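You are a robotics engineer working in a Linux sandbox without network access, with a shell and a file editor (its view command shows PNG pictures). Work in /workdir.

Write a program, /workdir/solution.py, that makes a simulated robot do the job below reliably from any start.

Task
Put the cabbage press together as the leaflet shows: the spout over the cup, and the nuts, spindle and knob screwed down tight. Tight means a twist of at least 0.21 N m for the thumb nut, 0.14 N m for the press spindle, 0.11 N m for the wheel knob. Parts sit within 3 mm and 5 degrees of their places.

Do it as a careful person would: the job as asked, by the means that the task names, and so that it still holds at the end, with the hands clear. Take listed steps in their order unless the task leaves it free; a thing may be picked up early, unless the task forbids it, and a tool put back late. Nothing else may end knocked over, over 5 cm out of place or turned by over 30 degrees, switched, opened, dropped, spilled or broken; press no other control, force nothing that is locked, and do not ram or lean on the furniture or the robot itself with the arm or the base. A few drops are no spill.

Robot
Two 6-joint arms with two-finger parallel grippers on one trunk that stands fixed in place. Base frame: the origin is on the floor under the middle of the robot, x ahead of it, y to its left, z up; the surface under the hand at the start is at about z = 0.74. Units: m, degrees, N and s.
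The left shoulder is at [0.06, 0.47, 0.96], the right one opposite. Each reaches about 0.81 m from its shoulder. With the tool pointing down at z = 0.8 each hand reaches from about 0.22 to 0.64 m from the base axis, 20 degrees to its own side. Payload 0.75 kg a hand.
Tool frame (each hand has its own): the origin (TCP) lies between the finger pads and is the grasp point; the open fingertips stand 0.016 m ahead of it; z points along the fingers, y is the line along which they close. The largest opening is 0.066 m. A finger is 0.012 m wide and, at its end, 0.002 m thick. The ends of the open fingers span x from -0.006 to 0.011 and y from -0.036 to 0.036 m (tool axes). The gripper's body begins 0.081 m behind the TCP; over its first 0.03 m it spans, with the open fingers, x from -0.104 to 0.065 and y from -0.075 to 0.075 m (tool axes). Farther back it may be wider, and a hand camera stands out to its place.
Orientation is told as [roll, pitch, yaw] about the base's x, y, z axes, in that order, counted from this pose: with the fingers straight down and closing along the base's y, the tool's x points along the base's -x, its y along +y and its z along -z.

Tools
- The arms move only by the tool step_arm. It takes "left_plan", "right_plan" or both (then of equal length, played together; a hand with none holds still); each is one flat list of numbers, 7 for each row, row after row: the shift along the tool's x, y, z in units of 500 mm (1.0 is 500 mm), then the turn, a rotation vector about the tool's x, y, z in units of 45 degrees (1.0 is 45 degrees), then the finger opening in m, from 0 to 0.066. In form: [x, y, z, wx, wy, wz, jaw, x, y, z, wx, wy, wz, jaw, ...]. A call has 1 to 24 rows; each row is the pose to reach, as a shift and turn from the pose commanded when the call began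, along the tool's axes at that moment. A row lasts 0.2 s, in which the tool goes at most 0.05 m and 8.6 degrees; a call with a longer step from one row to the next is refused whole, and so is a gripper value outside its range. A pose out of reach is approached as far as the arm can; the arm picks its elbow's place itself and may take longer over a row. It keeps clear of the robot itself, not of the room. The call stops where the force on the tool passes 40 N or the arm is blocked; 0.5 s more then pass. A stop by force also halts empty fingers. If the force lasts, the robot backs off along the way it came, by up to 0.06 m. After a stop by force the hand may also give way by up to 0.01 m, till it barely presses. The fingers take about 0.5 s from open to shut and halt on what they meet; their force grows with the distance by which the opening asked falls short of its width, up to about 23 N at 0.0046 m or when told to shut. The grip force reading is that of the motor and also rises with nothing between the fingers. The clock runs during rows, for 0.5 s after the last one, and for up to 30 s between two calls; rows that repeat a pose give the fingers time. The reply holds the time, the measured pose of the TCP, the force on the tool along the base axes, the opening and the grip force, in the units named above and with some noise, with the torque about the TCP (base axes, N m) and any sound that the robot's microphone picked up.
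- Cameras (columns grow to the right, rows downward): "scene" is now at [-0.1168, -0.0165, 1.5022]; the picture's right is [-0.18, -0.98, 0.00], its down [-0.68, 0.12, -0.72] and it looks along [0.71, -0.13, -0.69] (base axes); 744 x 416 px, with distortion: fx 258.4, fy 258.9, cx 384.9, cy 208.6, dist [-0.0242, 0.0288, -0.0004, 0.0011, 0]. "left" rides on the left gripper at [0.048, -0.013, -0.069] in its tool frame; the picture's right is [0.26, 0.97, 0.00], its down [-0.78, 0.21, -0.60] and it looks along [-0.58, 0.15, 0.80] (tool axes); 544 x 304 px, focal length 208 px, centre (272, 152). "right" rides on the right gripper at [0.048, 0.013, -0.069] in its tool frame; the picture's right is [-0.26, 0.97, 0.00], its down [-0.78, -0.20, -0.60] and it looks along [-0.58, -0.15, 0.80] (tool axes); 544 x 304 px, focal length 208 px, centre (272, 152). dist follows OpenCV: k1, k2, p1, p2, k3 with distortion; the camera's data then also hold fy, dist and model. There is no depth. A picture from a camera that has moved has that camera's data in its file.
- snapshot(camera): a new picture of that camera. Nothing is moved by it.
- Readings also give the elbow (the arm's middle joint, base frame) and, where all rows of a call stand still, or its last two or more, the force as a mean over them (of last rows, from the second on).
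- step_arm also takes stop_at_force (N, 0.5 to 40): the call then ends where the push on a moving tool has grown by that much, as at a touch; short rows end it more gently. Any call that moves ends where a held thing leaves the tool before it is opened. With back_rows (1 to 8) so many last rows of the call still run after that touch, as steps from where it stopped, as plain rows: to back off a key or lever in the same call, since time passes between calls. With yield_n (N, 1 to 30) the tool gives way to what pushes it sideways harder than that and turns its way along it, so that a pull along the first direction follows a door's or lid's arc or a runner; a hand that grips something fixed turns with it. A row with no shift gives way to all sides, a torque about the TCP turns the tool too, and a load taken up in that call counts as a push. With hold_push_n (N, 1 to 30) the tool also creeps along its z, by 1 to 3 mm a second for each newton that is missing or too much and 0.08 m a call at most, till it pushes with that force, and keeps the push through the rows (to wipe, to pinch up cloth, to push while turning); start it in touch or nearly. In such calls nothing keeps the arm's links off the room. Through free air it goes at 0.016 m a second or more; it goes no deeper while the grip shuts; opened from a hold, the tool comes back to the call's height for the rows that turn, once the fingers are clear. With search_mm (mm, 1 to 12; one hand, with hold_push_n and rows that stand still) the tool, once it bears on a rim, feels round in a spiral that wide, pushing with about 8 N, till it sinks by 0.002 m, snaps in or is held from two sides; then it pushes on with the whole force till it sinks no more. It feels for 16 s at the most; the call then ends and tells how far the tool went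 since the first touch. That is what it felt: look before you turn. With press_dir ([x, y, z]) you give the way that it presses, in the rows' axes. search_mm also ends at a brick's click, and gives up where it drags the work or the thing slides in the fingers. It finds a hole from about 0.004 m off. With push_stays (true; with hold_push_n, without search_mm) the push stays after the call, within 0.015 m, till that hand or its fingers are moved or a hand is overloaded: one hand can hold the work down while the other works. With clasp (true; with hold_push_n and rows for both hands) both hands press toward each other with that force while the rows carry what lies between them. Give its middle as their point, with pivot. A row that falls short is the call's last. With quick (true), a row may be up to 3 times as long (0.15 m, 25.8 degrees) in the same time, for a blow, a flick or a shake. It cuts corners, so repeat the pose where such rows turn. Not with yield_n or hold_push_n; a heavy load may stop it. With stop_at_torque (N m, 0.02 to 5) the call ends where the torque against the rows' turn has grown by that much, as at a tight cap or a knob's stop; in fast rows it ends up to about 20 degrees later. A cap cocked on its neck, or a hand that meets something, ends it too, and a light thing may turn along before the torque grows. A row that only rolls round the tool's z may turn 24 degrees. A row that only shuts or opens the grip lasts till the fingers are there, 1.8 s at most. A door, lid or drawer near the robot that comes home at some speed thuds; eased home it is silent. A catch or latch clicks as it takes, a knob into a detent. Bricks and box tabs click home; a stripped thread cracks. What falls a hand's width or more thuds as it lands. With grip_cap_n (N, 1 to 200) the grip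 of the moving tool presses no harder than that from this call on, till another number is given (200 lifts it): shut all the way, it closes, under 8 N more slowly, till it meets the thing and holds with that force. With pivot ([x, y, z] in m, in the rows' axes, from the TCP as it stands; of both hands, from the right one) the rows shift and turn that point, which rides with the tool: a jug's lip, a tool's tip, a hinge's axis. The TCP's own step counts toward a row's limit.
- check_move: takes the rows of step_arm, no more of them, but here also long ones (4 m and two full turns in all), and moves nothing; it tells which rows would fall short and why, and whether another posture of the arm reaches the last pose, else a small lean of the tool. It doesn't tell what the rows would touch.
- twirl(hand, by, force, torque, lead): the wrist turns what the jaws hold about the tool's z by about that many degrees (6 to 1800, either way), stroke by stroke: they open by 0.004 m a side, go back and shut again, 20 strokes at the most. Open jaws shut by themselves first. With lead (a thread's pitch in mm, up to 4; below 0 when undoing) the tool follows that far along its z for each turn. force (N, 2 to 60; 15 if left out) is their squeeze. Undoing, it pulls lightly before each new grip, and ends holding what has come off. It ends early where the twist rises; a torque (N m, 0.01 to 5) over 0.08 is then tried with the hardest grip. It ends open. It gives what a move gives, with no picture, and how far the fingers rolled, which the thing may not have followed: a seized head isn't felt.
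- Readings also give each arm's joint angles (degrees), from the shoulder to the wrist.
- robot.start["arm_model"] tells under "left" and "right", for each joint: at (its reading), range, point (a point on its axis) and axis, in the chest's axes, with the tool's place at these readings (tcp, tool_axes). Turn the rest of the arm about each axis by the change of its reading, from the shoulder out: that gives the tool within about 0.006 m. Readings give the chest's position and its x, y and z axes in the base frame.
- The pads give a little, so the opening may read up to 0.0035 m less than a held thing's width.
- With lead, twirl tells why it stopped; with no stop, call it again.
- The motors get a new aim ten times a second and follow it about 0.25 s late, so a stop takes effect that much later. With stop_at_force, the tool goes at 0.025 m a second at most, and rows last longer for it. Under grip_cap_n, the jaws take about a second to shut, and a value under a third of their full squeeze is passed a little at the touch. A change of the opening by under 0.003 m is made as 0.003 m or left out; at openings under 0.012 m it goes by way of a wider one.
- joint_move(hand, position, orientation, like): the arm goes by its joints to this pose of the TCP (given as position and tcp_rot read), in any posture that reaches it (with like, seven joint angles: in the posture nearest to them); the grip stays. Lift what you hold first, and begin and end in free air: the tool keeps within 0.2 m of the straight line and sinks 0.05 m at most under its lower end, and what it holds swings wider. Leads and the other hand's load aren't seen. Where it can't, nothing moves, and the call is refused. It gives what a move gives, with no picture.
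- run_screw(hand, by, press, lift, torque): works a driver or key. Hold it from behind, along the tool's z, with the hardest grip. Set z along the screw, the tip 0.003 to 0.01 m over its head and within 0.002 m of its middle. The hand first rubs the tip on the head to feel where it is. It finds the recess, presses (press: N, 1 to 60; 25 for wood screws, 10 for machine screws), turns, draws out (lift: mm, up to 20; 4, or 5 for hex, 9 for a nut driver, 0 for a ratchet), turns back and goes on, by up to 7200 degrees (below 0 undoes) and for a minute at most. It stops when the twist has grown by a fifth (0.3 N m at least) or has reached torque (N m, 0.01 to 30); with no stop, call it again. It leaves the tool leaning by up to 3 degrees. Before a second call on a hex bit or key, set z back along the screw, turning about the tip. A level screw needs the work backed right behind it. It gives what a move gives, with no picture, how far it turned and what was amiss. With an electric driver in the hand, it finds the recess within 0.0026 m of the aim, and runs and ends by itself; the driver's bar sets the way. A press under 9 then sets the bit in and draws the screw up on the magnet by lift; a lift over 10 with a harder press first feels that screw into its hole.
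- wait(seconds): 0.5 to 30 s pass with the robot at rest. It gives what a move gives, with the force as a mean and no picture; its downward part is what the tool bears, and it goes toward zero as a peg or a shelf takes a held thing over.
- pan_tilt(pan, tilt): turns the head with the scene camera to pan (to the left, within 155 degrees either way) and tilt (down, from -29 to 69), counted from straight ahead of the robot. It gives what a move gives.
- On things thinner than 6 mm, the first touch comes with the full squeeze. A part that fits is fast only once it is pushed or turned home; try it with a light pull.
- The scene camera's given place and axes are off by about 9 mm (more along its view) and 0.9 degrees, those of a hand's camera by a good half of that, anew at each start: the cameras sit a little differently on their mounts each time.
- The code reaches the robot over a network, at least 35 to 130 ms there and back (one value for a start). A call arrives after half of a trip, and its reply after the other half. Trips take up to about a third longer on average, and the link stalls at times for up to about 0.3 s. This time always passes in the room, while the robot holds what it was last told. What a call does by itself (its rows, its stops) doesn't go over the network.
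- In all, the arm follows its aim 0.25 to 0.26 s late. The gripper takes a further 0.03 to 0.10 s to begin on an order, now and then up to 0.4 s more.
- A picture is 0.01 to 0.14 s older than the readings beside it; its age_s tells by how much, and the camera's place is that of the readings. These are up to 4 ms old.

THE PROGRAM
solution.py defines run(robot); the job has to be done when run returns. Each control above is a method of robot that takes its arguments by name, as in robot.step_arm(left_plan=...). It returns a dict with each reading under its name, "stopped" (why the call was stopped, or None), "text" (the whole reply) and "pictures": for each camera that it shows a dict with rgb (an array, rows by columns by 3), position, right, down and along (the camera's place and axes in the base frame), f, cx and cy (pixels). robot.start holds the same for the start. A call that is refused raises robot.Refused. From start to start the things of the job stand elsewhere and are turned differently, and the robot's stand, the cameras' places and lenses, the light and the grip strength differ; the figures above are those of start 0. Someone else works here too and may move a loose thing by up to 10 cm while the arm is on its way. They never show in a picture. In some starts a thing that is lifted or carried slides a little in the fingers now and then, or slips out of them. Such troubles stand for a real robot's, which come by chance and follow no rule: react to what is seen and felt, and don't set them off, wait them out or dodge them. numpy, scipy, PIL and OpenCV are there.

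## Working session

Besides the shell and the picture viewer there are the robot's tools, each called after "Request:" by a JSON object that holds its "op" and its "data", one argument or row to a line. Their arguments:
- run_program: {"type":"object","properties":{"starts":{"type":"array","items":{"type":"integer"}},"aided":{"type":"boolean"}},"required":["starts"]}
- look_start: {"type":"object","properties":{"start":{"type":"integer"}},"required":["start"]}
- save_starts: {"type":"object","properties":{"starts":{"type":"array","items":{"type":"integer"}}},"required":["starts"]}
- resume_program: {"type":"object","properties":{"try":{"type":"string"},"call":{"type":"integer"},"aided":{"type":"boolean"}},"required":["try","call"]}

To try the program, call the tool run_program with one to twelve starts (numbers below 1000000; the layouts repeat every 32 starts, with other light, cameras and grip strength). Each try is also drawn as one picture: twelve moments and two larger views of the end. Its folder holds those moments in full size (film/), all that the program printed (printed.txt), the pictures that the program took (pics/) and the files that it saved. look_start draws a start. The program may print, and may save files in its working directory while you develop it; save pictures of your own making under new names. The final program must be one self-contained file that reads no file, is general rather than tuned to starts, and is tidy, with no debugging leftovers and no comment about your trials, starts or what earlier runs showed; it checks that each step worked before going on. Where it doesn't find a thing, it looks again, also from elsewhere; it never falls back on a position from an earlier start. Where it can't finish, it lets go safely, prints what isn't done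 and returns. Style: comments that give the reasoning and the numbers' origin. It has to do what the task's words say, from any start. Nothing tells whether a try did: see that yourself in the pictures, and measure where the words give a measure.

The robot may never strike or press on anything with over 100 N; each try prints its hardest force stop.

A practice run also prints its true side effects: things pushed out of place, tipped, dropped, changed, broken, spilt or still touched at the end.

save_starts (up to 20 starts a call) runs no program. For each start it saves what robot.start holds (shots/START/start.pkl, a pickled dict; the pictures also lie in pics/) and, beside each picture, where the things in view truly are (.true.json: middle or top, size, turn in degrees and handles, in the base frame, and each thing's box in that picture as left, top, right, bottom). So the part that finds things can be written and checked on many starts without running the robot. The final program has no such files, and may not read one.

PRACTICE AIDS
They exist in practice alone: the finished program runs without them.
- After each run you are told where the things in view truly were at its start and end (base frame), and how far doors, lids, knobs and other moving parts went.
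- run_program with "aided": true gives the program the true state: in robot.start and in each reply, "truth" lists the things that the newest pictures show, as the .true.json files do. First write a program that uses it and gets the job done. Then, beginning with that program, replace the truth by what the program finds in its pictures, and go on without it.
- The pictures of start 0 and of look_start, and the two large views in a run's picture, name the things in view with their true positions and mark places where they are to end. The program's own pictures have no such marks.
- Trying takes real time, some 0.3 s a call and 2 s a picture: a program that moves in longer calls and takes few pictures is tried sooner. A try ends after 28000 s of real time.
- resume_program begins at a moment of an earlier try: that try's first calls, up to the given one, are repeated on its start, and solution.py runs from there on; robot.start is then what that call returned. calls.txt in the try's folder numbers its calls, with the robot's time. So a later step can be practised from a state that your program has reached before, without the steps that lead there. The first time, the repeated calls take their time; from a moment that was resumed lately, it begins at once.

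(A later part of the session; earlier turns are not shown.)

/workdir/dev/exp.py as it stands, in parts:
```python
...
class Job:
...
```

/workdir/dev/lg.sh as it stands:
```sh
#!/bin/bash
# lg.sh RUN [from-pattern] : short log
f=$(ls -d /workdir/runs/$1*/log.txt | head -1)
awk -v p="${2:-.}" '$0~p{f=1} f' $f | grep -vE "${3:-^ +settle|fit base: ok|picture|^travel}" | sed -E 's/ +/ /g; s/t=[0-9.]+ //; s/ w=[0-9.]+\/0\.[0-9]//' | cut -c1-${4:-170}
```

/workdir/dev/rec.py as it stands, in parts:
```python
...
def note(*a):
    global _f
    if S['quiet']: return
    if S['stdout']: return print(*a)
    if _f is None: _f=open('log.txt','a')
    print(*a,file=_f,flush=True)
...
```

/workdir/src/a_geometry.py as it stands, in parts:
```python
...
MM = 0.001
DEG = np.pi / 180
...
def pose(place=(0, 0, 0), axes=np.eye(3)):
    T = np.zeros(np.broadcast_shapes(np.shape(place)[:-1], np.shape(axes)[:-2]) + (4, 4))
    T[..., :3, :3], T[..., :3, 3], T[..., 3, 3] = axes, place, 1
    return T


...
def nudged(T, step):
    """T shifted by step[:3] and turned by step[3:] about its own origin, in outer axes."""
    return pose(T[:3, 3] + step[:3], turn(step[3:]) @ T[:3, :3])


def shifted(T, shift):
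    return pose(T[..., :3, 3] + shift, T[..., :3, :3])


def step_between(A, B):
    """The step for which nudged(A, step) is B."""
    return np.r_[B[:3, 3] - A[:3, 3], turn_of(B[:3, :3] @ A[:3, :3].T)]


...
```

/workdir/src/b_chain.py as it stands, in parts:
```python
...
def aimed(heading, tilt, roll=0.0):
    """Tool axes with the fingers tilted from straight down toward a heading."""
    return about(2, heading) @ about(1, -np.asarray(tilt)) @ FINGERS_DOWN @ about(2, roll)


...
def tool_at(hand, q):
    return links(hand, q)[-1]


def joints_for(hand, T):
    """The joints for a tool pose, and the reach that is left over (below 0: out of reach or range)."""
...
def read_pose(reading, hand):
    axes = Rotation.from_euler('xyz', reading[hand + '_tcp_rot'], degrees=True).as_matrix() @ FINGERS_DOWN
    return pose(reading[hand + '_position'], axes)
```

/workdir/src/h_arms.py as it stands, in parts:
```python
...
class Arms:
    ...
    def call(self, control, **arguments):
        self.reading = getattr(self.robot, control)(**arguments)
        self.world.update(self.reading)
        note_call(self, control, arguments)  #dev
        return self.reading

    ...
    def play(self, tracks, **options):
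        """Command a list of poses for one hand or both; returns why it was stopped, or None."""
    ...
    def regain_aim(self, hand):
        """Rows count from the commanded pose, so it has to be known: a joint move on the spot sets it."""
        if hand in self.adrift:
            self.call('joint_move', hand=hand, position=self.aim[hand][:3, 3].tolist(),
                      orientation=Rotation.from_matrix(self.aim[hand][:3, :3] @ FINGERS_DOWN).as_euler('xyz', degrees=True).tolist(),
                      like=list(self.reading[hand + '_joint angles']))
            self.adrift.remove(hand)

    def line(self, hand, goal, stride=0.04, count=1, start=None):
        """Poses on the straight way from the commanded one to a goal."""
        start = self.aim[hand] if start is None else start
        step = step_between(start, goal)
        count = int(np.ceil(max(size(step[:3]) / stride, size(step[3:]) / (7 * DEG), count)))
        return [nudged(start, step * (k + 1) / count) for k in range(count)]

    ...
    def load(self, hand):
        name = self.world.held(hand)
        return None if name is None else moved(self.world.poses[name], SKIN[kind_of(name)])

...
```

Request:
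{"op": "resume_program", "data": {
  "try": "024_start7",
  "call": 217,
  "aided": true
}}

```text
start 7: the program ran to its end; ended at 425 s after 71 calls; force stops 0; side effects: cp beam is still touched; picture: runs/025_start7/film.png
truly, at the start (base frame, m): juice cup middle [0.356, 0.288, 0.753], turned 63.0 degrees; juice pan middle [0.335, 0.474, 0.755], turned -17.0 degrees; slatted press basket middle [0.497, 0.325, 0.771], turned 174.0 degrees; press plunger middle [0.276, -0.071, 0.772], turned -90.0 degrees; column sleeve middle [0.506, -0.073, 0.812], turned -83.0 degrees; column sleeve middle [0.513, -0.128, 0.812], turned -83.0 degrees; cross beam middle [0.367, -0.142, 0.748], turned -93.0 degrees; hand wheel middle [0.269, -0.186, 0.747], turned -107.0 degrees; thumb nut middle [0.559, 0.132, 0.747], turned 41.0 degrees; thumb nut middle [0.244, 0.024, 0.747], turned -93.0 degrees; press spindle middle [0.593, -0.195, 0.753], turned 23.0 degrees; wheel knob middle [0.266, 0.339, 0.751], turned 47.0 degrees; press base middle [0.419, 0.11, 0.823], turned -90.0 degrees; peg board middle [0.514, -0.133, 0.758], turned -83.0 degrees; press leaflet middle [0.706, 0.134, 0.873], turned -91.0 degrees; red dip pot middle [0.52, 0.57, 0.762], turned -90.0 degrees
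truly, at the end (base frame, m): juice cup middle [0.368, 0.11, 0.767], turned 45.0 degrees; juice pan middle [0.435, 0.11, 0.795], turned -90.0 degrees; slatted press basket middle [0.446, 0.11, 0.821], turned 92.0 degrees; press plunger middle [0.446, 0.108, 0.827], turned -60.0 degrees; column sleeve middle [0.446, 0.195, 0.814], turned -147.0 degrees; column sleeve middle [0.445, 0.026, 0.814], turned -45.0 degrees; cross beam middle [0.433, 0.103, 0.899], turned -95.0 degrees; hand wheel middle [0.269, -0.186, 0.747], turned -107.0 degrees; thumb nut middle [0.559, 0.132, 0.747], turned 41.0 degrees; thumb nut middle [0.244, 0.024, 0.747], turned -93.0 degrees; press spindle middle [0.593, -0.195, 0.753], turned 23.0 degrees; wheel knob middle [0.266, 0.339, 0.751], turned 47.0 degrees; press base middle [0.419, 0.11, 0.823], turned -90.0 degrees; press leaflet middle [0.706, 0.134, 0.873], turned -91.0 degrees; peg board middle [0.511, -0.132, 0.758], turned -82.0 degrees
```

```bash
cd /workdir; bash dev/lg.sh 025 . '^ +settle|fit base: ok|picture|fit sleeve' 250
```

```text
resumed 024_start7 217 time 306.5
MOVE sleeve 2 right 1.0939891576019258
travel right [ 0.505 -0.128 0.898] spare 5.3 rows 11
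 #218 R n=10 p=[ 504.5 -125. 904.4] F=[2.1, 2.0, 4.8] 
 #220 R n=3 p=[ 508.7 -124.4 881.8] F=[1.8, 0.7, 3.4] 
 #221 R n=1 p=[ 509.2 -125.7 878.5] F=[-0.1, 0.9, 2.5] 
 #223 R n=2 p=[ 513.6 -124.9 860.7] F=[-7.9, -6.4, 1.6] 
 #225 R n=1 p=[ 514.6 -125.5 859.7] F=[-7.8, -7.9, 1.7] w=19.0/32.6 
 #226 R n=4 p=[ 512.5 -126.1 896.6] F=[-0.4, -0.8, -7.1] w=19.0/32.2 
 in hand [-0.9 -1.1 0.7 0.3 -0.5 -0.7]
travel right [0.447 0.024 1.04 ] spare 5.0 rows 12
 #228 R n=13 p=[ 446.9 21.1 1039.5] F=[-11.8, -16.9, -8.0] w=19.0/33.1 
 #229 joint_move L n=0 p=[454.4 212.7 891.3] F=[0.3, 0.6, -2.6] {'position': [0.45, 0.21, 0.894], 'orientation': [-0.11, 33.827, 59.336], 'like': [20.0, 31.9, 0.0, 85.1, 34.8, 74.4, 66.1]} 
travel left [0.415 0.097 0.997] spare 2.0 rows 16
 #230 L n=24 p=[424.1 110.7 970.1] F=[8.0, -5.8, -0.7] 
 #231 L n=3 p=[416.8 98.6 981.3] F=[6.9, -6.4, 0.3] 
 fit base: out of sight
 REL sleeve 2 [ -0.6 -87. 192.5] yaw -45.4 lean [0.6 0.1] sd [0.6 0.7 0.5 0.3 0.4 1.9]
 in hand [-0.4 -0.7 0.3 0.2 -0.3 -0.6]
 #234 R n=1 p=[ 448. 22.9 1026.6] F=[13.8, 17.6, 3.6] w=19.0/33.0 
 #235 R n=1 p=[ 446.1 24. 1026.1] F=[5.5, 6.9, -1.9] w=19.0/33.2 
 #236 R n=1 p=[ 446.1 25.2 1031.6] F=[5.4, 8.1, -0.3] w=19.0/32.8 
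 #237 R n=1 p=[ 446.7 23.1 1034.4] F=[5.1, 7.1, -1.2] w=19.0/33.1 
 fit base: out of sight
 REL sleeve 2 [ 0.3 -85.6 186.8] yaw -45.0 lean [-0. -0.1] sd [0.6 0.6 0.5 0.3 0.3 1.9]
 in hand [-0.5 -0.7 0.3 0.1 -0.4 -0.6]
 #240 R n=2 p=[ 447.5 23.3 1022.3] F=[11.2, 13.7, 3.3] w=19.0/33.3 
 fit base: out of sight
 REL sleeve 2 [ 1.1 -85.5 174.7] yaw -44.9 lean [-0.1 -0. ] sd [0.5 0.5 0.5 0.3 0.3 1.9]
 TRUTH column sleeve [0.445, 0.195, 0.814] yaw -147.0 tilt 0 [0.754, 0.875] 
 TRUTH column sleeve [0.446, 0.024, 0.974] yaw -44.0 tilt 0 [0.914, 1.035] 
 TRUTH press base [0.419, 0.11, 0.823] yaw -90.0 tilt 0 [0.74, 0.907] 
 #243 R n=3 p=[446.1 22. 948.7] F=[4.9, 8.1, 0.4] w=19.0/33.3 {'hold_push_n': 6, 'search_mm': 5, 'press_dir': [0.498, -0.005, 0.867]} 
 REL sleeve 2 [ 0.1 -85.3 101.2] yaw -44.9 lean [-0.5 -0.9] sd [0.7 0.7 0.6 0.3 0.3 1.9]
 #244 R n=5 p=[446.4 22.9 923.9] F=[-2.3, -2.9, 1.5] w=19.0/32.7 
 REL sleeve 2 [ -0.4 -85.9 76.4] yaw -45.5 lean [-0.1 -0.1] sd [0.7 0.7 0.6 0.3 0.3 1.9]
 #245 R n=8 p=[446.6 23.2 885.5] F=[1.8, 2.1, 3.4] w=19.0/33.3 
 REL sleeve 2 [ -0.2 -86. 38. ] yaw -45.1 lean [-0.2 0. ] sd [0.8 0.8 0.6 0.3 0.3 1.9]
 #246 R n=4 p=[446.8 23.2 869.9] F=[1.4, 1.9, 3.2] w=19.0/33.3 
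 REL sleeve 2 [ -0.9 -85.1 22.3] yaw -45.7 lean [ 0.2 -0.5] sd [0.8 0.8 0.6 0.3 0.3 1.9]
 #247 R n=3 p=[447.4 23.2 861.5] F=[-6.8, -7.4, 6.0] w=19.0/32.8 {'hold_push_n': 5, 'search_mm': 2, 'press_dir': [0.5, -0.014, 0.866]} the right tool went since the first touch: [0.0, -0.0003, -0.0007]
 REL sleeve 2 [ 0.7 -83.1 14.1] yaw -46.5 lean [-0.3 -1.5] sd [0.8 0.8 0.7 0.3 0.3 1.9]
 #248 R n=1 p=[446.1 19.8 852.6] F=[-0.3, 0.6, 3.3] 
 #249 R n=4 p=[436.8 8.2 873.4] F=[8.6, 12.6, -2.4] 
 REL sleeve 2 [ 1. -83.1 14.1] yaw -46.5 lean [-0.4 -0.9] sd [0.5 0.4 0.4 0.3 0.3 2.1]
 TRUTH column sleeve [0.445, 0.195, 0.814] yaw -147.0 tilt 0 [0.754, 0.875] 
 TRUTH column sleeve [0.445, 0.026, 0.814] yaw -45.0 tilt 0 [0.754, 0.875] 
 TRUTH press base [0.419, 0.11, 0.823] yaw -90.0 tilt 0 [0.74, 0.907] 
==== sleeve 2 after call 251 cpu=3
MOVE beam left 2.5614991905969093
 #252 joint_move R n=0 p=[435.5 8.1 874.3] F=[8.0, 9.2, -3.4] {'position': [0.438, 0.005, 0.894], 'orientation': [1.135, -28.323, 42.015], 'like': [52.5, 39.3, 0.0, 71.3, -5.7, 43.9, 13.4]} 
travel right [ 0.29 -0.4 1.06] spare 2.0 rows 18
 #253 R n=17 p=[ 285.6 -400.3 1054.6] F=[-5.3, -0.9, -4.6] 
travel left [ 0.374 -0.096 0.796] spare 2.0 rows 19
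 #254 L n=24 p=[389.9 -62.6 900.5] F=[-8.7, 13.1, -1.3] 
 #255 L n=7 p=[373.8 -91.5 787.9] F=[1.8, -1.5, 3.1] 
 fit beam: ok q=0.60 n=96 sur=3 step=[ 1.3 -0.2 -0.5 -0.1 -0. 0.2]
 #257 L n=2 p=[370.1 -97. 764. ] F=[-8.4, 12.9, 3.6] 
 #258 L n=2 p=[371.6 -99.2 765.5] F=[-1.5, 3.4, -1.3] 
 #259 L n=1 p=[ 372. -100.1 766.9] F=[5.0, -7.5, -4.6] 
 #260 L n=1 p=[ 371.9 -100.2 767.1] F=[7.9, -12.5, -5.8] 
 fit beam: ok q=0.62 n=101 sur=3 step=[ 0.3 -0.2 -0.6 -0.2 0. 0.2]
 #262 L n=2 p=[ 375.1 -103.5 754.3] F=[-9.4, 18.6, 13.0] 
 #263 L n=1 p=[ 375.4 -104.2 754.2] F=[8.3, -8.8, 3.3] 
 #264 L n=1 p=[ 375. -104.2 754.1] F=[4.7, -5.1, -0.1] 
 #265 L n=1 p=[ 375. -104.4 754.1] F=[8.9, -11.1, -1.3] 
 fit beam: ok q=0.58 n=107 sur=2 step=[ 0.3 -0.1 -0.4 0. -0. 0.2]
 #267 L n=1 p=[ 373.8 -104.4 754.3] F=[3.8, -4.9, 0.5] w=31.7/33.1 
 #268 L n=4 p=[366.1 -97.2 767.6] F=[8.3, -12.9, -9.5] w=31.7/33.3 
 fit beam: ok q=0.55 n=107 sur=1 step=[ 0.2 -0.3 -0.1 -0.9 -0.2 0.2]
 in hand [ 4.2 -0. -1.4 0.5 1. 0.3]
travel left [0.448 0.148 0.947] spare 2.0 rows 14
 #270 L n=13 p=[433.9 140. 922.9] F=[7.9, -8.6, -2.8] w=31.7/33.5 
travel right [0.407 0.046 0.997] spare 20.0 rows 15
 #271 R n=14 p=[406.9 40.1 981.6] F=[-7.8, -12.1, -2.1] 
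 fit beam: ok q=0.54 n=107 sur=0 step=[-0. 0.1 -0.4 0.4 0.1 -0.1]
 fit base: out of sight
 fit beam: ok q=0.80 n=120 sur=5 step=[-0.5 1.3 -1.3 -0. 0.3 -0.3]
 REL beam [-16.3 -6.5 165.9] yaw -92.6 lean [ 2.9 -2.2] sd [0.5 0.5 0.5 0.3 0.4 0.2]
 in hand [ 3.9 0.1 -0.9 0.1 0.5 0.4]
 #274 L n=2 p=[433.9 142.1 921.9] F=[7.4, -9.3, -4.3] w=31.7/33.0 
 #275 L n=2 p=[433.9 142.1 922.4] F=[-2.6, -2.0, -7.3] w=31.7/32.7 
 #276 L n=2 p=[433.7 142.1 922.6] F=[-2.1, -1.9, -7.9] w=31.7/33.1 
 #277 L n=2 p=[433.9 142.1 923. ] F=[-5.3, 0.5, -9.0] w=31.7/33.7 
 fit beam: ok q=0.51 n=107 sur=8 step=[ 0.1 0.3 0.2 0.6 -0.1 -0.3]
 fit base: out of sight
 fit beam: ok q=0.75 n=121 sur=12 step=[ 0.2 0.4 -0.1 0.7 0. -0.9]
 REL beam [-15.5 -5.4 166.6] yaw -92.6 lean [ 1.6 -1.8] sd [0.5 0.5 0.4 0.2 0.3 0.2]
 in hand [ 3.7 0.2 -0.8 0.1 0. 0.6]
 #280 L n=2 p=[434.2 142.6 921.7] F=[7.2, -7.7, -2.8] w=31.7/33.1 
 #281 L n=2 p=[434.2 142.5 922.2] F=[0.0, -2.2, -4.7] w=31.7/32.8 
 #282 L n=2 p=[434.4 142.2 922.3] F=[-2.7, -1.2, -7.2] w=31.7/32.9 
 #283 L n=2 p=[434.5 142.3 923. ] F=[-6.3, 1.6, -8.2] w=31.7/32.8 
 fit beam: NO q=0.36 n=107 sur=1 step=[ 0. 0.1 -0. 0.1 0. -0.3]
 fit beam: ok q=0.53 n=107 sur=2 step=[-0.4 0.5 -1.2 2. 0.1 -0.8]
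 fit base: out of sight
 fit beam: ok q=0.79 n=119 sur=2 step=[ 0.2 0.1 0.1 0.1 0.5 -0.2]
 REL beam [-15.1 -5.1 166.1] yaw -93.1 lean [ 1.4 -2.8] sd [0.5 0.5 0.4 0.3 0.4 0.2]
 TRUTH cross beam [0.43, 0.105, 0.914] yaw -93.0 tilt 3 [0.9, 0.927] 
 TRUTH press base [0.419, 0.11, 0.823] yaw -90.0 tilt 0 [0.74, 0.907] 
==== beam over after call 285 cpu=5
 #286 L n=3 p=[438. 140.2 912.1] F=[1.0, -1.7, 0.2] w=32.2/33.0 {'hold_push_n': 6, 'search_mm': 5, 'press_dir': [-0.487, -0.019, 0.873]} STOP stopped in row 3 (left hand): it sank and bears again, or is held from two sides; the commanded pose is now 
 REL beam [-11.6 -7.5 155.8] yaw -93.6 lean [-0.4 -1.6] sd [0.5 0.5 0.5 0.3 0.4 0.3]
 fit beam: NO q=0.18 n=107 sur=1 step=[ 0.1 0.1 -0.1 0. 0. 0.1]
 fit beam: ok q=0.46 n=98 sur=5 step=[ 0.2 1.6 -1.7 5.7 0.3 -0.7]
 fit beam: NO q=0.33 n=94 sur=6 step=[-0.8 -0.2 -1.6 1.2 -0.1 -0.3]
 fit beam: ok q=0.80 n=82 sur=2 step=[-0.4 1.8 -3.4 4.4 0.3 -0.3]
 REL beam [-11.9 -4.1 150.8] yaw -94.6 lean [ -0.1 -11.5] sd [0.6 0.7 0.7 0.7 0.6 0.4]
 TRUTH cross beam [0.433, 0.103, 0.899] yaw -95.0 tilt 11 [0.872, 0.926] 
 TRUTH press base [0.419, 0.11, 0.823] yaw -90.0 tilt 0 [0.74, 0.907] 
==== beam searched after call 288 cpu=6
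```

```bash
cd /workdir; cat dev/lag.py; cat > dev/aimerr.py <<'E'
import sys,glob; sys.path[:0]=['/workdir/dev','/workdir/src']
from rec import *
from b_chain import *
f=open(glob.glob(f'/workdir/runs/{sys.argv[1]}*')[0]+'/lag.pkl','rb')
while True:
    try: n,hs,q,held,special,F,aim=pickle.load(f)
    except EOFError: break
    for h in hs:
        s=step_between(aim[h],tool_at(h,q[h]))/([MM]*3+[DEG]*3)
        print(n,h[0],'*' if special else ' ',s.round(1),((q[h]-joints_for(h,aim[h])[0])/DEG).round(1))
E
python dev/aimerr.py 025
```

```text
import sys,re,glob; sys.path[:0]=['/workdir/dev','/workdir/src']
from rec import *
from i_eyes import *
def rows(run):
    f=open(glob.glob(f'/workdir/runs/{run}*/lag.pkl')[0],'rb'); prev=None
    while 1:
        try: n,hs,q,held,sp,F,aim=pickle.load(f)
        except EOFError: break
        c={h:joints_for(h,aim[h])[0] for h in HANDS}
        if prev:
            for h in hs: yield n,h,q[h],c[h],q[h]-prev[0][h],c[h]-prev[1][h],held[h],sp,F[h]
        prev=q,c
if __name__=='__main__':
  np.set_printoptions(precision=2,floatmode='fixed',sign=' ')
  for n,h,q,c,dq,dc,held,sp,F in rows(sys.argv[1]):
    if int(sys.argv[2])<=n<=int(sys.argv[3]): print(n,h[0],'dc',dc/DEG,'dq',dq/DEG,'lead',(c-q)/DEG,held or '')
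218 r   [ 0.   2.5  6.5  0.7 -0.3 -0.1] [ 0.1 -0.5 -0.3  0.4  0.1 -0.1]
220 r   [-1.2  4.8  7.4  0.7 -0.3  0.5] [ 0.3 -0.6 -0.3  0.7  0.1 -0.6]
221 r   [-1.4  5.   5.9  0.9 -0.1  0.3] [ 0.3 -0.5 -0.3  0.8 -0.  -0.4]
223 r   [-5.   1.5  1.2  0.3  0.5  0.3] [ 0.3 -0.6  0.7  0.7 -0.1 -0.4]
225 r   [-4.   1.   0.3  0.2  0.2  0. ] [ 0.3 -0.4  0.6  0.2 -0.1  0.2]
226 r   [ -5.7  -0.6 -15.7  -0.7   1.6  -0.2] [ 0.2  1.1  0.8  0.4 -0.1  0.4]
228 r   [-0.1 -3.3 -0.6 -0.2  0.5 -0.4] [-0.2 -0.4  0.7  0.1  0.2  0.2]
230 l   [  1.4   2.3 -15.7   1.1   2.    0.6] [ 0.4  1.8 -0.  -0.   0.4 -0.5]
231 l   [  1.    2.  -15.7   1.4   1.8   0.3] [ 0.3  1.7 -0.1  0.2  0.6 -0.4]
234 r   [  2.7  -1.  -11.7  -0.9   1.   -0.5] [-0.3  1.3 -0.4  0.1  0.5  0.3]
235 r   [  2.8  -1.  -14.7  -1.4   0.9  -0.5] [-0.2  1.4 -0.2 -0.3  0.4  0.3]
236 r   [ -2.1   2.  -16.7  -1.5   1.3  -0. ] [ 0.3  1.4  0.  -0.   0.5  0.3]
237 r   [ -1.7   3.  -12.6  -1.    0.7   0.1] [ 0.3  1.2 -0.  -0.2  0.1  0.2]
240 r   [-2.3  3.2 -8.7 -0.7  0.6  0.7] [ 0.3  1.  -0.5  0.3  0.4 -0.5]
243 r * [-0.  0.  0.  0. -0. -0.] [0. 0. 0. 0. 0. 0.]
244 r   [ 1.1 -1.4  7.2  0.5 -0.4 -0.5] [-0.1 -0.8  0.3 -0.3 -0.   0.6]
245 r   [-0.8  1.3  9.3  0.4 -0.5 -0.3] [ 0.3 -0.9 -0.1 -0.6  0.4  0.8]
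246 r   [-0.7  1.4 10.7  0.4 -0.6 -0. ] [ 0.2 -1.   0.  -0.5  0.3  0.4]
247 r * [ 0. -0. -0. -0.  0.  0.] [0. 0. 0. 0. 0. 0.]
248 r   [-1.3 -3.5 -8.8 -0.8  0.5 -0.6] [ 0.   0.5  0.6 -0.6 -0.1  1. ]
249 r   [  0.8  -5.5 -25.6  -1.9   1.4  -0.2] [-0.4  2.3  0.3  0.1 -0.2 -0.3]
253 r   [-4.4 -0.5 -5.5 -0.7  1.3  0.2] [ 0.4  0.1  1.  -0.3  0.3  0.3]
254 l   [ -1.1   5.6 -12.7   1.5   0.7  -0.1] [0.2 0.5 1.1 0.2 0.1 0.3]
255 l   [ 0.4  5.1 -8.2  0.8  0.5  0.4] [ 0.3  0.3  0.8 -0.  -0.1 -0. ]
257 l   [ -1.7   8.3 -13.3   1.8   1.    0.2] [ 0.2  0.7  0.8  0.3  0.5 -0.3]
258 l   [ -3.7  11.1 -28.3   2.7   1.4   0.2] [ 0.2  2.   0.9  0.4  0.2 -0.2]
259 l   [ -3.2   9.8 -29.2   2.4   1.2   0.2] [ 0.1  2.1  0.8  0.4 -0.3 -0.2]
260 l   [ -3.4   8.8 -28.4   2.3   1.    0.2] [ 0.   2.1  0.7  0.4 -0.5 -0.2]
262 l   [ 3.3  6.8 -3.8  1.1  0.5  0.2] [ 0.5  0.1  0.3  0.4  0.9 -0.1]
263 l   [  4.9   7.7 -13.3   1.1   0.8   0.7] [ 0.8  1.3 -0.3 -0.   0.4 -0.1]
264 l   [  2.9   7.9 -16.4   1.4   0.8   0.2] [ 0.6  1.5 -0.2 -0.   0.5  0.4]
265 l   [  3.    9.2 -19.8   1.6   0.6   0.4] [ 0.6  1.6  0.2  0.3 -0.   0.2]
267 l   [  2.    9.2 -19.9   1.7   0.9   0.2] [0.6 1.6 0.1 0.  0.2 0.3]
268 l   [ -2.8  11.7 -37.5   3.1   1.6  -0.1] [0.3 3.2 0.2 0.2 0.2 0.3]
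270 l   [-14.4  -7.3 -23.6   2.1   2.6  -2.4] [-1.7  2.4  0.4  0.4  0.7  0.4]
271 r   [ -0.7  -6.3 -14.8  -1.5   1.4  -0.4] [-0.4  0.4  1.4  0.3  0.3 -0. ]
274 l   [-14.5  -7.1 -24.3   2.3   2.7  -2.6] [-1.7  2.5  0.3  0.6  0.9  0.3]
275 l   [-17.4  -4.7 -28.4   2.7   2.9  -3. ] [-1.7  2.4  1.2  0.6  0.7  0.9]
276 l   [-18.4  -4.4 -28.7   2.8   3.   -3.2] [-1.7  2.3  1.3  0.7  0.8  1. ]
277 l   [-18.2  -4.4 -28.3   2.8   2.9  -3.3] [-1.7  2.3  1.3  0.7  0.8  1.1]
280 l   [-14.5  -6.3 -22.4   2.2   2.6  -2.5] [-1.6  2.2  0.4  0.6  1.   0.3]
281 l   [-17.5  -4.1 -26.5   2.6   2.8  -3. ] [-1.6  2.2  1.1  0.7  0.9  0.9]
282 l   [-17.6  -4.2 -26.8   2.6   2.8  -3.3] [-1.6  2.2  1.2  0.6  0.9  1.2]
283 l   [-18.8  -3.3 -28.    2.8   3.   -3.3] [-1.6  2.1  1.4  0.6  1.   1.2]
286 l * [ 0.  0.  0. -0. -0.  0.] [0. 0. 0. 0. 0. 0.]
```

```bash
cd /workdir; grep -rh "fall short" runs/*/*.txt | cut -c1-420 | sort | uniq | head -12; grep -rh "out of reach" runs/*/*.txt | cut -c1-520 | sort | uniq | head -5
```

```text
{'stopped': None, 'text': 'left hand would fall short: row 1, 2, 3, 4, 5, 6, 7, 8, 9, 10, 11, 12, 13, 14, 15, 16, 17, 18, 19, 20, 21, 22, 23, 24 (row 1: joint 6 at its end (1 is at the shoulder); short by 0.07 m and 31.0 degrees; another posture of the arm reaches the last pose)', 'left hand would fall short': 'row 1, 2, 3, 4, 5, 6, 7, 8, 9, 10, 11, 12, 13, 14, 15, 16, 17, 18, 19, 20, 21, 22, 23, 24 (row 1: joint 6 a
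{'stopped': None, 'text': 'left hand would fall short: row 1, 2, 3, 4, 5, 6, 7, 8, 9, 10, 11, 12, 13, 14, 15, 16, 17, 18, 19, 20, 21, 22, 23, 24 (row 1: joint 6 at its end (1 is at the shoulder); short by 0.07 m and 35.0 degrees; no clear posture reaches the last pose from here; it does with the tool turned by [-13.0, -22.0, -16.0] degrees about the base axes)', 'left hand would fall short': 'row 1, 2, 3, 4, 5, 6, 7,
{'stopped': None, 'text': 'left hand would fall short: row 1, 2, 3, 4, 5, 6, 7, 8, 9, 10, 11, 12, 13, 14, 15, 16, 17, 18, 19, 20, 21, 22, 23, 24 (row 1: joint 6 at its end (1 is at the shoulder); short by 0.073 m and 49.0 degrees; no clear posture reaches the last pose from here; it does with the tool turned by [-2.0, -15.0, 1.0] degrees about the base axes)', 'left hand would fall short': 'row 1, 2, 3, 4, 5, 6, 7, 8
{'stopped': None, 'text': 'left hand would fall short: row 13, 14, 15, 16, 17, 18, 19, 20, 21, 22, 23, 24 (row 13: the arm would meet the other arm; short by 0.012 m and 0.0 degrees; no clear posture reaches the last pose from here; it does with the tool turned by [-14.0, 3.0, -3.0] degrees about the base axes)', 'left hand would fall short': 'row 13, 14, 15, 16, 17, 18, 19, 20, 21, 22, 23, 24 (row 13: the arm would 
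{'stopped': None, 'text': 'left hand would fall short: row 14, 15, 16, 17, 18, 19, 20, 21, 22, 23, 24 (row 14: the arm would meet the other arm; short by 0.005 m and 0.0 degrees; no clear posture reaches the last pose from here; it does with the tool turned by [0.0, -15.0, 3.0] degrees about the base axes)', 'left hand would fall short': 'row 14, 15, 16, 17, 18, 19, 20, 21, 22, 23, 24 (row 14: the arm would meet the 
{'stopped': None, 'text': 'left hand would fall short: row 16, 17, 18, 19, 20, 21, 22, 23, 24 (row 16: the arm would meet the other arm; short by 0.008 m and 0.0 degrees; no clear posture reaches the last pose from here)', 'left hand would fall short': 'row 16, 17, 18, 19, 20, 21, 22, 23, 24 (row 16: the arm would meet the other arm; short by 0.008 m and 0.0 degrees; no clear posture reaches the last pose from here)'
{'stopped': None, 'text': 'left hand would fall short: row 19, 20, 21, 22, 23, 24 (row 19: the arm would meet the other arm; short by 0.007 m and 0.0 degrees; another posture of the arm reaches the last pose)', 'left hand would fall short': 'row 19, 20, 21, 22, 23, 24 (row 19: the arm would meet the other arm; short by 0.007 m and 0.0 degrees; another posture of the arm reaches the last pose)', 'truth': [{'name': 'ju
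{'stopped': None, 'text': 'left hand would fall short: row 22, 23, 24 (row 22: the arm would meet the other arm; short by 0.007 m and 0.0 degrees; no clear posture reaches the last pose from here; it does with the tool turned by [-4.0, -11.0, 10.0] degrees about the base axes)', 'left hand would fall short': 'row 22, 23, 24 (row 22: the arm would meet the other arm; short by 0.007 m and 0.0 degrees; no clear posture 
{'stopped': None, 'text': 'left hand would fall short: row 23, 24 (row 23: the arm would meet the other arm; short by 0.012 m and 0.0 degrees; no clear posture reaches the last pose from here; it does with the tool turned by [-14.0, -5.0, 2.0] degrees about the base axes)', 'left hand would fall short': 'row 23, 24 (row 23: the arm would meet the other arm; short by 0.012 m and 0.0 degrees; no clear posture reaches t
{'stopped': None, 'text': 'left hand would fall short: row 8, 9, 10, 11, 12, 13, 14, 15, 16, 17, 18, 19, 20, 21, 22, 23, 24 (row 8: the arm would meet the other arm; short by 0.014 m and 0.0 degrees; no clear posture reaches the last pose from here; it does with the tool turned by [-10.0, -28.0, -3.0] degrees about the base axes)', 'left hand would fall short': 'row 8, 9, 10, 11, 12, 13, 14, 15, 16, 17, 18, 19, 20, 2
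      #110 t=136.0  L n=12 p=[440.  145.1 847.4] F=[-0.2, 5.5, -0.1] w=4.5/33.1   left hand out of reach, approached as far as the arm can: row 10 (row 10: the arm would meet the other arm; short by 0.014 m and 5.0 degrees)
      #114 t=139.6  L n=6 p=[444.1 143.1 847.6] F=[-5.6, 17.8, 0.9] w=4.5/32.3   left hand out of reach, approached as far as the arm can: row 4 (row 4: the arm would meet the other arm; short by 0.013 m and 4.0 degrees)
      #115 t=140.4  L n=6 p=[444.2 142.8 847.6] F=[-4.5, 18.1, 0.8] w=4.5/33.1   left hand out of reach, approached as far as the arm can: row 1 (row 1: the arm would meet the other arm; short by 0.01 m and 2.0 degrees)
      #116 t=141.3  L n=6 p=[444.2 142.6 847.6] F=[-4.0, 15.7, 0.0] w=4.5/33.2   left hand out of reach, approached as far as the arm can: row 1 (row 1: the arm would meet the other arm; short by 0.01 m and 2.0 degrees)
      #117 t=142.1  L n=6 p=[444.2 142.2 847.8] F=[-2.9, 16.1, -0.4] w=4.5/33.1   left hand out of reach, approached as far as the arm can: row 1 (row 1: the arm would meet the other arm; short by 0.01 m and 2.0 degrees)
```

```bash
cd /workdir; cat > solution.py <<'E'
import sys; sys.path.insert(0,'/workdir/dev')
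from exp import *
def run(robot):
    j=Job(robot); a=j.arms; h='left'; S['quiet']=True
    def say(*x): S['quiet']=False; note(*x); S['quiet']=True
    def pattern(label):
        A=a.aim[h].copy(); E=[]
        for d in ((30,30,30,5,5,5),(-30,-30,-30,-5,-5,-5)):
            for sgn in (1,0):
                a.play({h:a.line(h,nudged(A,sgn*np.array(d)*([MM]*3+[DEG]*3)),.02)})
                if not sgn: E.append(step_between(a.aim[h],read_pose(a.reading,h))/([MM]*3+[DEG]*3))
        say(label,'mean',np.mean(E,0).round(1),'half',((E[0]-E[1])/2).round(1))
    def jm(T):
        t=a.reading['time_s']
        a.call('joint_move',hand=h,position=T[:3,3].tolist(),orientation=Rotation.from_matrix(T[:3,:3]@FINGERS_DOWN).as_euler('xyz',degrees=True).tolist(),like=list(a.reading[h+'_joint angles']))
        a.aim[h]=T; say('  jm',(step_between(T,read_pose(a.reading,h))/([MM]*3+[DEG]*3)).round(1),round(a.reading['time_s']-t,1),a.reading['text'][-200:].replace('\n','|') if 0 else '')
    P=pose((.42,.25,1.0),aimed(-.5,.3,.4))
    a.play({h:a.line(h,shifted(a.aim[h],.08*EZ))}); a.play({h:a.line(h,P)})
    pattern('known'); pattern('known')
    jm(P); pattern('after jm on spot')
    jm(shifted(P,.05*EZ)); pattern('after jm up')
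    jm(P); pattern('after jm down')
    jm(P); jm(P); pattern('after jm on spot x2')
    say(a.reading['text'])
    try:
        a.call('twirl',hand=h,by=90,force=10); say(a.reading['text']); say('  tw',(step_between(a.aim[h],read_pose(a.reading,h))/([MM]*3+[DEG]*3)).round(1)); 
        pattern('after twirl')
    except robot.Refused as e: say('refused',e)
E
```

```text
(no output)
```

Request:
{"op": "run_program", "data": {
  "starts": [7],
  "aided": true
}}

```text
start 7: the program ran to its end; ended at 51 s after 36 calls; force stops 0; side effects: none; picture: runs/026_start7/film.png
truly, at the start (base frame, m): juice cup middle [0.356, 0.288, 0.753], turned 63.0 degrees; juice pan middle [0.335, 0.474, 0.755], turned -17.0 degrees; slatted press basket middle [0.497, 0.325, 0.771], turned 174.0 degrees; press plunger middle [0.276, -0.071, 0.772], turned -90.0 degrees; column sleeve middle [0.506, -0.073, 0.812], turned -83.0 degrees; column sleeve middle [0.513, -0.128, 0.812], turned -83.0 degrees; cross beam middle [0.367, -0.142, 0.748], turned -93.0 degrees; hand wheel middle [0.269, -0.186, 0.747], turned -107.0 degrees; thumb nut middle [0.559, 0.132, 0.747], turned 41.0 degrees; thumb nut middle [0.244, 0.024, 0.747], turned -93.0 degrees; press spindle middle [0.593, -0.195, 0.753], turned 23.0 degrees; wheel knob middle [0.266, 0.339, 0.751], turned 47.0 degrees; press base middle [0.419, 0.11, 0.823], turned -90.0 degrees; peg board middle [0.514, -0.133, 0.758], turned -83.0 degrees; press leaflet middle [0.706, 0.134, 0.873], turned -91.0 degrees; red dip pot middle [0.52, 0.57, 0.762], turned -90.0 degrees
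truly, at the end (base frame, m): juice cup middle [0.356, 0.288, 0.753], turned 63.0 degrees; juice pan middle [0.335, 0.474, 0.755], turned -17.0 degrees; slatted press basket middle [0.497, 0.325, 0.771], turned 174.0 degrees; press plunger middle [0.276, -0.071, 0.772], turned -90.0 degrees; column sleeve middle [0.506, -0.073, 0.812], turned -83.0 degrees; column sleeve middle [0.513, -0.128, 0.812], turned -83.0 degrees; cross beam middle [0.367, -0.142, 0.748], turned -93.0 degrees; hand wheel middle [0.269, -0.186, 0.747], turned -107.0 degrees; thumb nut middle [0.559, 0.132, 0.747], turned 41.0 degrees; thumb nut middle [0.244, 0.024, 0.747], turned -93.0 degrees; press spindle middle [0.593, -0.195, 0.753], turned 23.0 degrees; wheel knob middle [0.266, 0.339, 0.751], turned 47.0 degrees; press base middle [0.419, 0.11, 0.823], turned -90.0 degrees; peg board middle [0.514, -0.133, 0.758], turned -83.0 degrees; press leaflet middle [0.706, 0.134, 0.873], turned -91.0 degrees; red dip pot middle [0.52, 0.57, 0.762], turned -90.0 degrees
```

```bash
cd /workdir; cat runs/026*/log.txt
```

```text
known mean [-1.2  0.7 -2.4  0.3  0.4 -0.1] half [ 2.6  0.9 -1.   0.2  0.4  0.5]
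known mean [-1.1  1.  -1.7 -0.   0.3  0. ] half [ 3.   0.3 -0.8  0.4  0.2  0.3]
  jm [-3.4  1.9 -7.1  0.7  0.9 -0.1] 0.9 
after jm on spot mean [ -1.6   1.3 -10.    0.8   1.3   0. ] half [ 3.   0.2 -1.1  0.2  0.3  0.4]
  jm [ -2.3  -0.4 -17.    1.4   2.   -0.3] 1.1 
after jm up mean [ -0.5   0.6 -10.1   0.8   1.2  -0.1] half [ 3.1  0.3 -1.3  0.3  0.2  0.3]
  jm [-1.1 -0.7 -2.9  0.3  0.6 -0.4] 1.0 
after jm down mean [-1.8  1.5 -9.8  0.9  1.2 -0.1] half [ 2.   0.  -1.4  0.4  0.2  0.2]
  jm [-3.9  1.7 -8.7  0.7  1.1 -0.3] 0.8 
  jm [-3.8  1.7 -8.6  0.7  1.1 -0.3] 0.9 
after jm on spot x2 mean [ -1.9   1.5 -10.4   0.8   1.2  -0. ] half [ 3.3  0.5 -1.4  0.2  0.2  0.4]
time_s: 39.2
left_position: [0.4148, 0.251, 0.991]
left_tcp_rot: [6.4, -14.7, -52.8]
left_ft_force: [-7.1, 4.0, -3.0]
left_moment: [-0.08, 0.02, -0.05]
left_gripper_width: 0.0659
left_gripper_force: 0.1
left_joint angles: [32.0, 2.3, 0.0, 102.1, -0.9, 59.7, -19.6]
left_elbow: [0.1201, 0.4319, 1.2571]
right_position: [0.3438, -0.0742, 1.0013]
right_tcp_rot: [-1.3, 0.6, 0.4]
right_ft_force: [0.6, 0.3, 0.3]
right_moment: [-0.02, 0.0, 0.0]
right_gripper_width: 0.0659
right_gripper_force: 0.0
right_joint angles: [54.5, 27.6, 0.0, 61.9, -0.2, 91.9, 54.0]
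right_elbow: [0.171, -0.3139, 1.1981]
left joints allow a turn about the tool's z of: [150.0, -190.0]
chest position: [-0.0, -0.0001, 0.9598]
chest axes: [[1.0, 0.0, 0.0], [0.0, 1.0, 0.0], [0.0, 0.0, 1.0]]
head pan, tilt: [26.8, 56.1]
time_s: 45.5
left_position: [0.4167, 0.2511, 0.9915]
left_tcp_rot: [6.4, -14.6, -52.5]
left_ft_force: [-1.4, 0.0, 0.5]
left_mean force: [-1.37, 0.1, 0.34]
left_moment: [0.1, 0.07, 0.09]
left_gripper_width: 0.0
left_gripper_force: 0.2
left_joint angles: [32.0, 2.6, 0.0, 101.6, -1.1, 59.9, -19.4]
left_elbow: [0.122, 0.4309, 1.257]
right_position: [0.3437, -0.0742, 1.0014]
right_tcp_rot: [-1.3, 0.6, 0.4]
right_ft_force: [-0.9, 0.6, -0.3]
right_mean force: [0.22, 0.07, -0.04]
right_moment: [-0.01, 0.03, 0.02]
right_gripper_width: 0.0659
right_gripper_force: 0.1
right_joint angles: [54.5, 27.6, 0.0, 61.9, -0.2, 91.9, 54.0]
right_elbow: [0.171, -0.3139, 1.1981]
chest position: [-0.0, -0.0001, 0.9598]
chest axes: [[1.0, 0.0, 0.0], [0.0, 1.0, 0.0], [0.0, 0.0, 1.0]]
head pan, tilt: [26.8, 56.1]
fingers rolled: 0.0
strokes: 0
stopped: the jaws are shut, and hold nothing
  tw [-3.3  1.1 -8.5  0.7  1.1 -0.1]
after twirl mean [-3.1  1.8 -9.6  0.7  1.2 -0.1] half [ 2.7  0.3 -1.4  0.1  0.3  0.4]
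```

```bash
cd /workdir; cat > solution.py <<'E'
import sys; sys.path.insert(0,'/workdir/dev')
from exp import *
def run(robot):
    j=Job(robot); a=j.arms; w=j.world; S['quiet']=True; rng=np.random.default_rng(1); D=[]
    for h in HANDS:
        a.play({h:a.line(h,shifted(a.aim[h],max(1.06-a.aim[h][2,3],0)*EZ))}); a.play({h:a.line(h,PARK[h])})
    a.adrift=set(HANDS)
    for h in HANDS: a.regain_aim(h)
    def go(T,kind,stride):
        n=max(len(a.line(h,T[h],stride)) for h in HANDS); q0=dict(w.joints); c0={h:joints_for(h,a.aim[h])[0] for h in HANDS}
        c1={h:joints_for(h,T[h])[0] for h in HANDS}; n=n+2 if n>2 else n
        st=a.play({h:list(tool_at(h,np.linspace(c0[h],c1[h],n+1)[1:])) for h in HANDS})
        if st: print('stopped',st); a.adrift=set(HANDS); [a.regain_aim(h) for h in HANDS]; return
        for h in HANDS: D.append((kind,h,q0[h],w.joints[h],c0[h],c1[h]))
    for k in range(26):
        T={}
        for h,s in zip(HANDS,(1,-1)):
            while 1:
                hd=-s*rng.uniform(-.2,.5); r=rng.uniform(.3,.68); p=SHOULDER[h]+[r*np.cos(hd),r*np.sin(hd),0]; p[2]=rng.uniform(.96,1.06)
                T[h]=pose(p,aimed(hd+rng.uniform(-.6,.6),rng.uniform(-.1,.9),rng.uniform(-1.3,1.3)))
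                if joints_for(h,T[h])[1]>.02 and abs(p[1])>.17 and p[0]<.56: break
        go(T,'long',.03)
        for m in range(3):
            d=rng.normal(size=3)*[6,6,12]*MM if m else np.array([0,0,rng.choice([-1,1])*.025])
            U={h:shifted(a.aim[h],d) for h in HANDS}
            if all(joints_for(h,U[h])[1]>.002 for h in HANDS): go(U,'short',.012)
    pickle.dump(D,open('D.pkl','wb'))
E
```

```text
(no output)
```

Request:
{"op": "run_program", "data": {
  "starts": [7,6,12],
  "aided": true
}}

```text
start 7: the program ran to its end; ended at 189 s after 109 calls; force stops 0; side effects: none; picture: runs/027_start7/film.png
truly, at the start (base frame, m): juice cup middle [0.356, 0.288, 0.753], turned 63.0 degrees; juice pan middle [0.335, 0.474, 0.755], turned -17.0 degrees; slatted press basket middle [0.497, 0.325, 0.771], turned 174.0 degrees; press plunger middle [0.276, -0.071, 0.772], turned -90.0 degrees; column sleeve middle [0.506, -0.073, 0.812], turned -83.0 degrees; column sleeve middle [0.513, -0.128, 0.812], turned -83.0 degrees; cross beam middle [0.367, -0.142, 0.748], turned -93.0 degrees; hand wheel middle [0.269, -0.186, 0.747], turned -107.0 degrees; thumb nut middle [0.559, 0.132, 0.747], turned 41.0 degrees; thumb nut middle [0.244, 0.024, 0.747], turned -93.0 degrees; press spindle middle [0.593, -0.195, 0.753], turned 23.0 degrees; wheel knob middle [0.266, 0.339, 0.751], turned 47.0 degrees; press base middle [0.419, 0.11, 0.823], turned -90.0 degrees; peg board middle [0.514, -0.133, 0.758], turned -83.0 degrees; press leaflet middle [0.706, 0.134, 0.873], turned -91.0 degrees; red dip pot middle [0.52, 0.57, 0.762], turned -90.0 degrees
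truly, at the end (base frame, m): juice cup middle [0.356, 0.288, 0.753], turned 63.0 degrees; juice pan middle [0.335, 0.474, 0.755], turned -17.0 degrees; slatted press basket middle [0.497, 0.325, 0.771], turned 174.0 degrees; press plunger middle [0.276, -0.071, 0.772], turned -90.0 degrees; column sleeve middle [0.506, -0.073, 0.812], turned -83.0 degrees; column sleeve middle [0.513, -0.128, 0.812], turned -83.0 degrees; cross beam middle [0.367, -0.142, 0.748], turned -93.0 degrees; hand wheel middle [0.269, -0.186, 0.747], turned -107.0 degrees; thumb nut middle [0.559, 0.132, 0.747], turned 41.0 degrees; thumb nut middle [0.244, 0.024, 0.747], turned -93.0 degrees; press spindle middle [0.593, -0.195, 0.753], turned 23.0 degrees; wheel knob middle [0.266, 0.339, 0.751], turned 47.0 degrees; red dip pot middle [0.52, 0.57, 0.762], turned -90.0 degrees; yellow dip pot middle [0.435, 0.655, 0.762], turned -90.0 degrees; purple dip pot middle [0.52, 0.655, 0.762], turned -90.0 degrees; purple pot lid middle [0.347, 0.655, 0.755], turned -90.0 degrees

start 6: the program ran to its end; ended at 179 s after 109 calls; force stops 0; side effects: none; picture: runs/027_start6/film.png
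truly, at the start (base frame, m): juice cup middle [0.558, 0.266, 0.753], turned -135.0 degrees; juice pan middle [0.43, 0.257, 0.755], turned 6.0 degrees; slatted press basket middle [0.666, 0.41, 0.771], turned -131.0 degrees; press plunger middle [0.414, -0.148, 0.772], turned 75.0 degrees; column sleeve middle [0.704, -0.151, 0.812], turned -99.0 degrees; column sleeve middle [0.695, -0.205, 0.812], turned -99.0 degrees; cross beam middle [0.568, -0.178, 0.748], turned -95.0 degrees; hand wheel middle [0.41, -0.279, 0.747], turned 13.0 degrees; thumb nut middle [0.693, 0.152, 0.747], turned 89.0 degrees; thumb nut middle [0.506, -0.199, 0.747], turned -167.0 degrees; press spindle middle [0.478, -0.29, 0.753], turned -15.0 degrees; wheel knob middle [0.438, 0.486, 0.751], turned 110.0 degrees; press base middle [0.569, 0.06, 0.823], turned -90.0 degrees; peg board middle [0.695, -0.21, 0.758], turned -99.0 degrees
truly, at the end (base frame, m): juice cup middle [0.558, 0.266, 0.753], turned -135.0 degrees; juice pan middle [0.43, 0.257, 0.755], turned 6.0 degrees; slatted press basket middle [0.666, 0.41, 0.771], turned -131.0 degrees; press plunger middle [0.414, -0.148, 0.772], turned 75.0 degrees; column sleeve middle [0.704, -0.151, 0.812], turned -99.0 degrees; column sleeve middle [0.695, -0.205, 0.812], turned -99.0 degrees; cross beam middle [0.568, -0.178, 0.748], turned -95.0 degrees; hand wheel middle [0.41, -0.279, 0.747], turned 13.0 degrees; thumb nut middle [0.693, 0.152, 0.747], turned 89.0 degrees; thumb nut middle [0.506, -0.199, 0.747], turned -167.0 degrees; press spindle middle [0.478, -0.29, 0.753], turned -15.0 degrees; wheel knob middle [0.438, 0.486, 0.751], turned 110.0 degrees; purple pot lid middle [0.497, 0.605, 0.755], turned -90.0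 degrees; yellow dip pot middle [0.585, 0.605, 0.762], turned -90.0 degrees; red dip pot middle [0.67, 0.52, 0.762], turned -90.0 degrees; blue pot lid middle [0.41, 0.655, 0.755], turned -90.0 degrees

start 12: the program ran to its end; ended at 186 s after 109 calls; force stops 0; side effects: none; picture: runs/027_start12/film.png
truly, at the start (base frame, m): juice cup middle [0.381, 0.105, 0.753], turned 119.0 degrees; juice pan middle [0.456, 0.335, 0.755], turned -89.0 degrees; slatted press basket middle [0.626, 0.316, 0.771], turned 12.0 degrees; press plunger middle [0.424, -0.072, 0.772], turned -110.0 degrees; column sleeve middle [0.615, -0.09, 0.812], turned -90.0 degrees; column sleeve middle [0.615, -0.145, 0.812], turned -90.0 degrees; cross beam middle [0.542, -0.148, 0.748], turned -96.0 degrees; hand wheel middle [0.435, -0.212, 0.747], turned -165.0 degrees; thumb nut middle [0.32, -0.199, 0.747], turned -21.0 degrees; thumb nut middle [0.372, 0.037, 0.747], turned 160.0 degrees; press spindle middle [0.672, -0.194, 0.756], turned 8.0 degrees; wheel knob middle [0.438, 0.544, 0.751], turned -128.0 degrees; press base middle [0.519, 0.11, 0.823], turned -90.0 degrees
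truly, at the end (base frame, m): juice cup middle [0.381, 0.105, 0.753], turned 119.0 degrees; juice pan middle [0.456, 0.335, 0.755], turned -89.0 degrees; slatted press basket middle [0.626, 0.316, 0.771], turned 12.0 degrees; press plunger middle [0.424, -0.072, 0.772], turned -110.0 degrees; column sleeve middle [0.615, -0.09, 0.812], turned -90.0 degrees; column sleeve middle [0.615, -0.145, 0.812], turned -90.0 degrees; cross beam middle [0.542, -0.148, 0.748], turned -96.0 degrees; hand wheel middle [0.435, -0.212, 0.747], turned -165.0 degrees; thumb nut middle [0.32, -0.199, 0.747], turned -21.0 degrees; thumb nut middle [0.372, 0.037, 0.747], turned 160.0 degrees; press spindle middle [0.672, -0.194, 0.756], turned 8.0 degrees; wheel knob middle [0.438, 0.544, 0.751], turned -128.0 degrees; red dip pot middle [0.62, 0.57, 0.762], turned -90.0 degrees; yellow dip pot middle [0.535, 0.655, 0.762], turned -90.0 degrees; purple pot lid middle [0.447, 0.655, 0.755], turned -90.0 degrees; purple dip pot middle [0.62, 0.655, 0.762], turned -90.0 degrees
```

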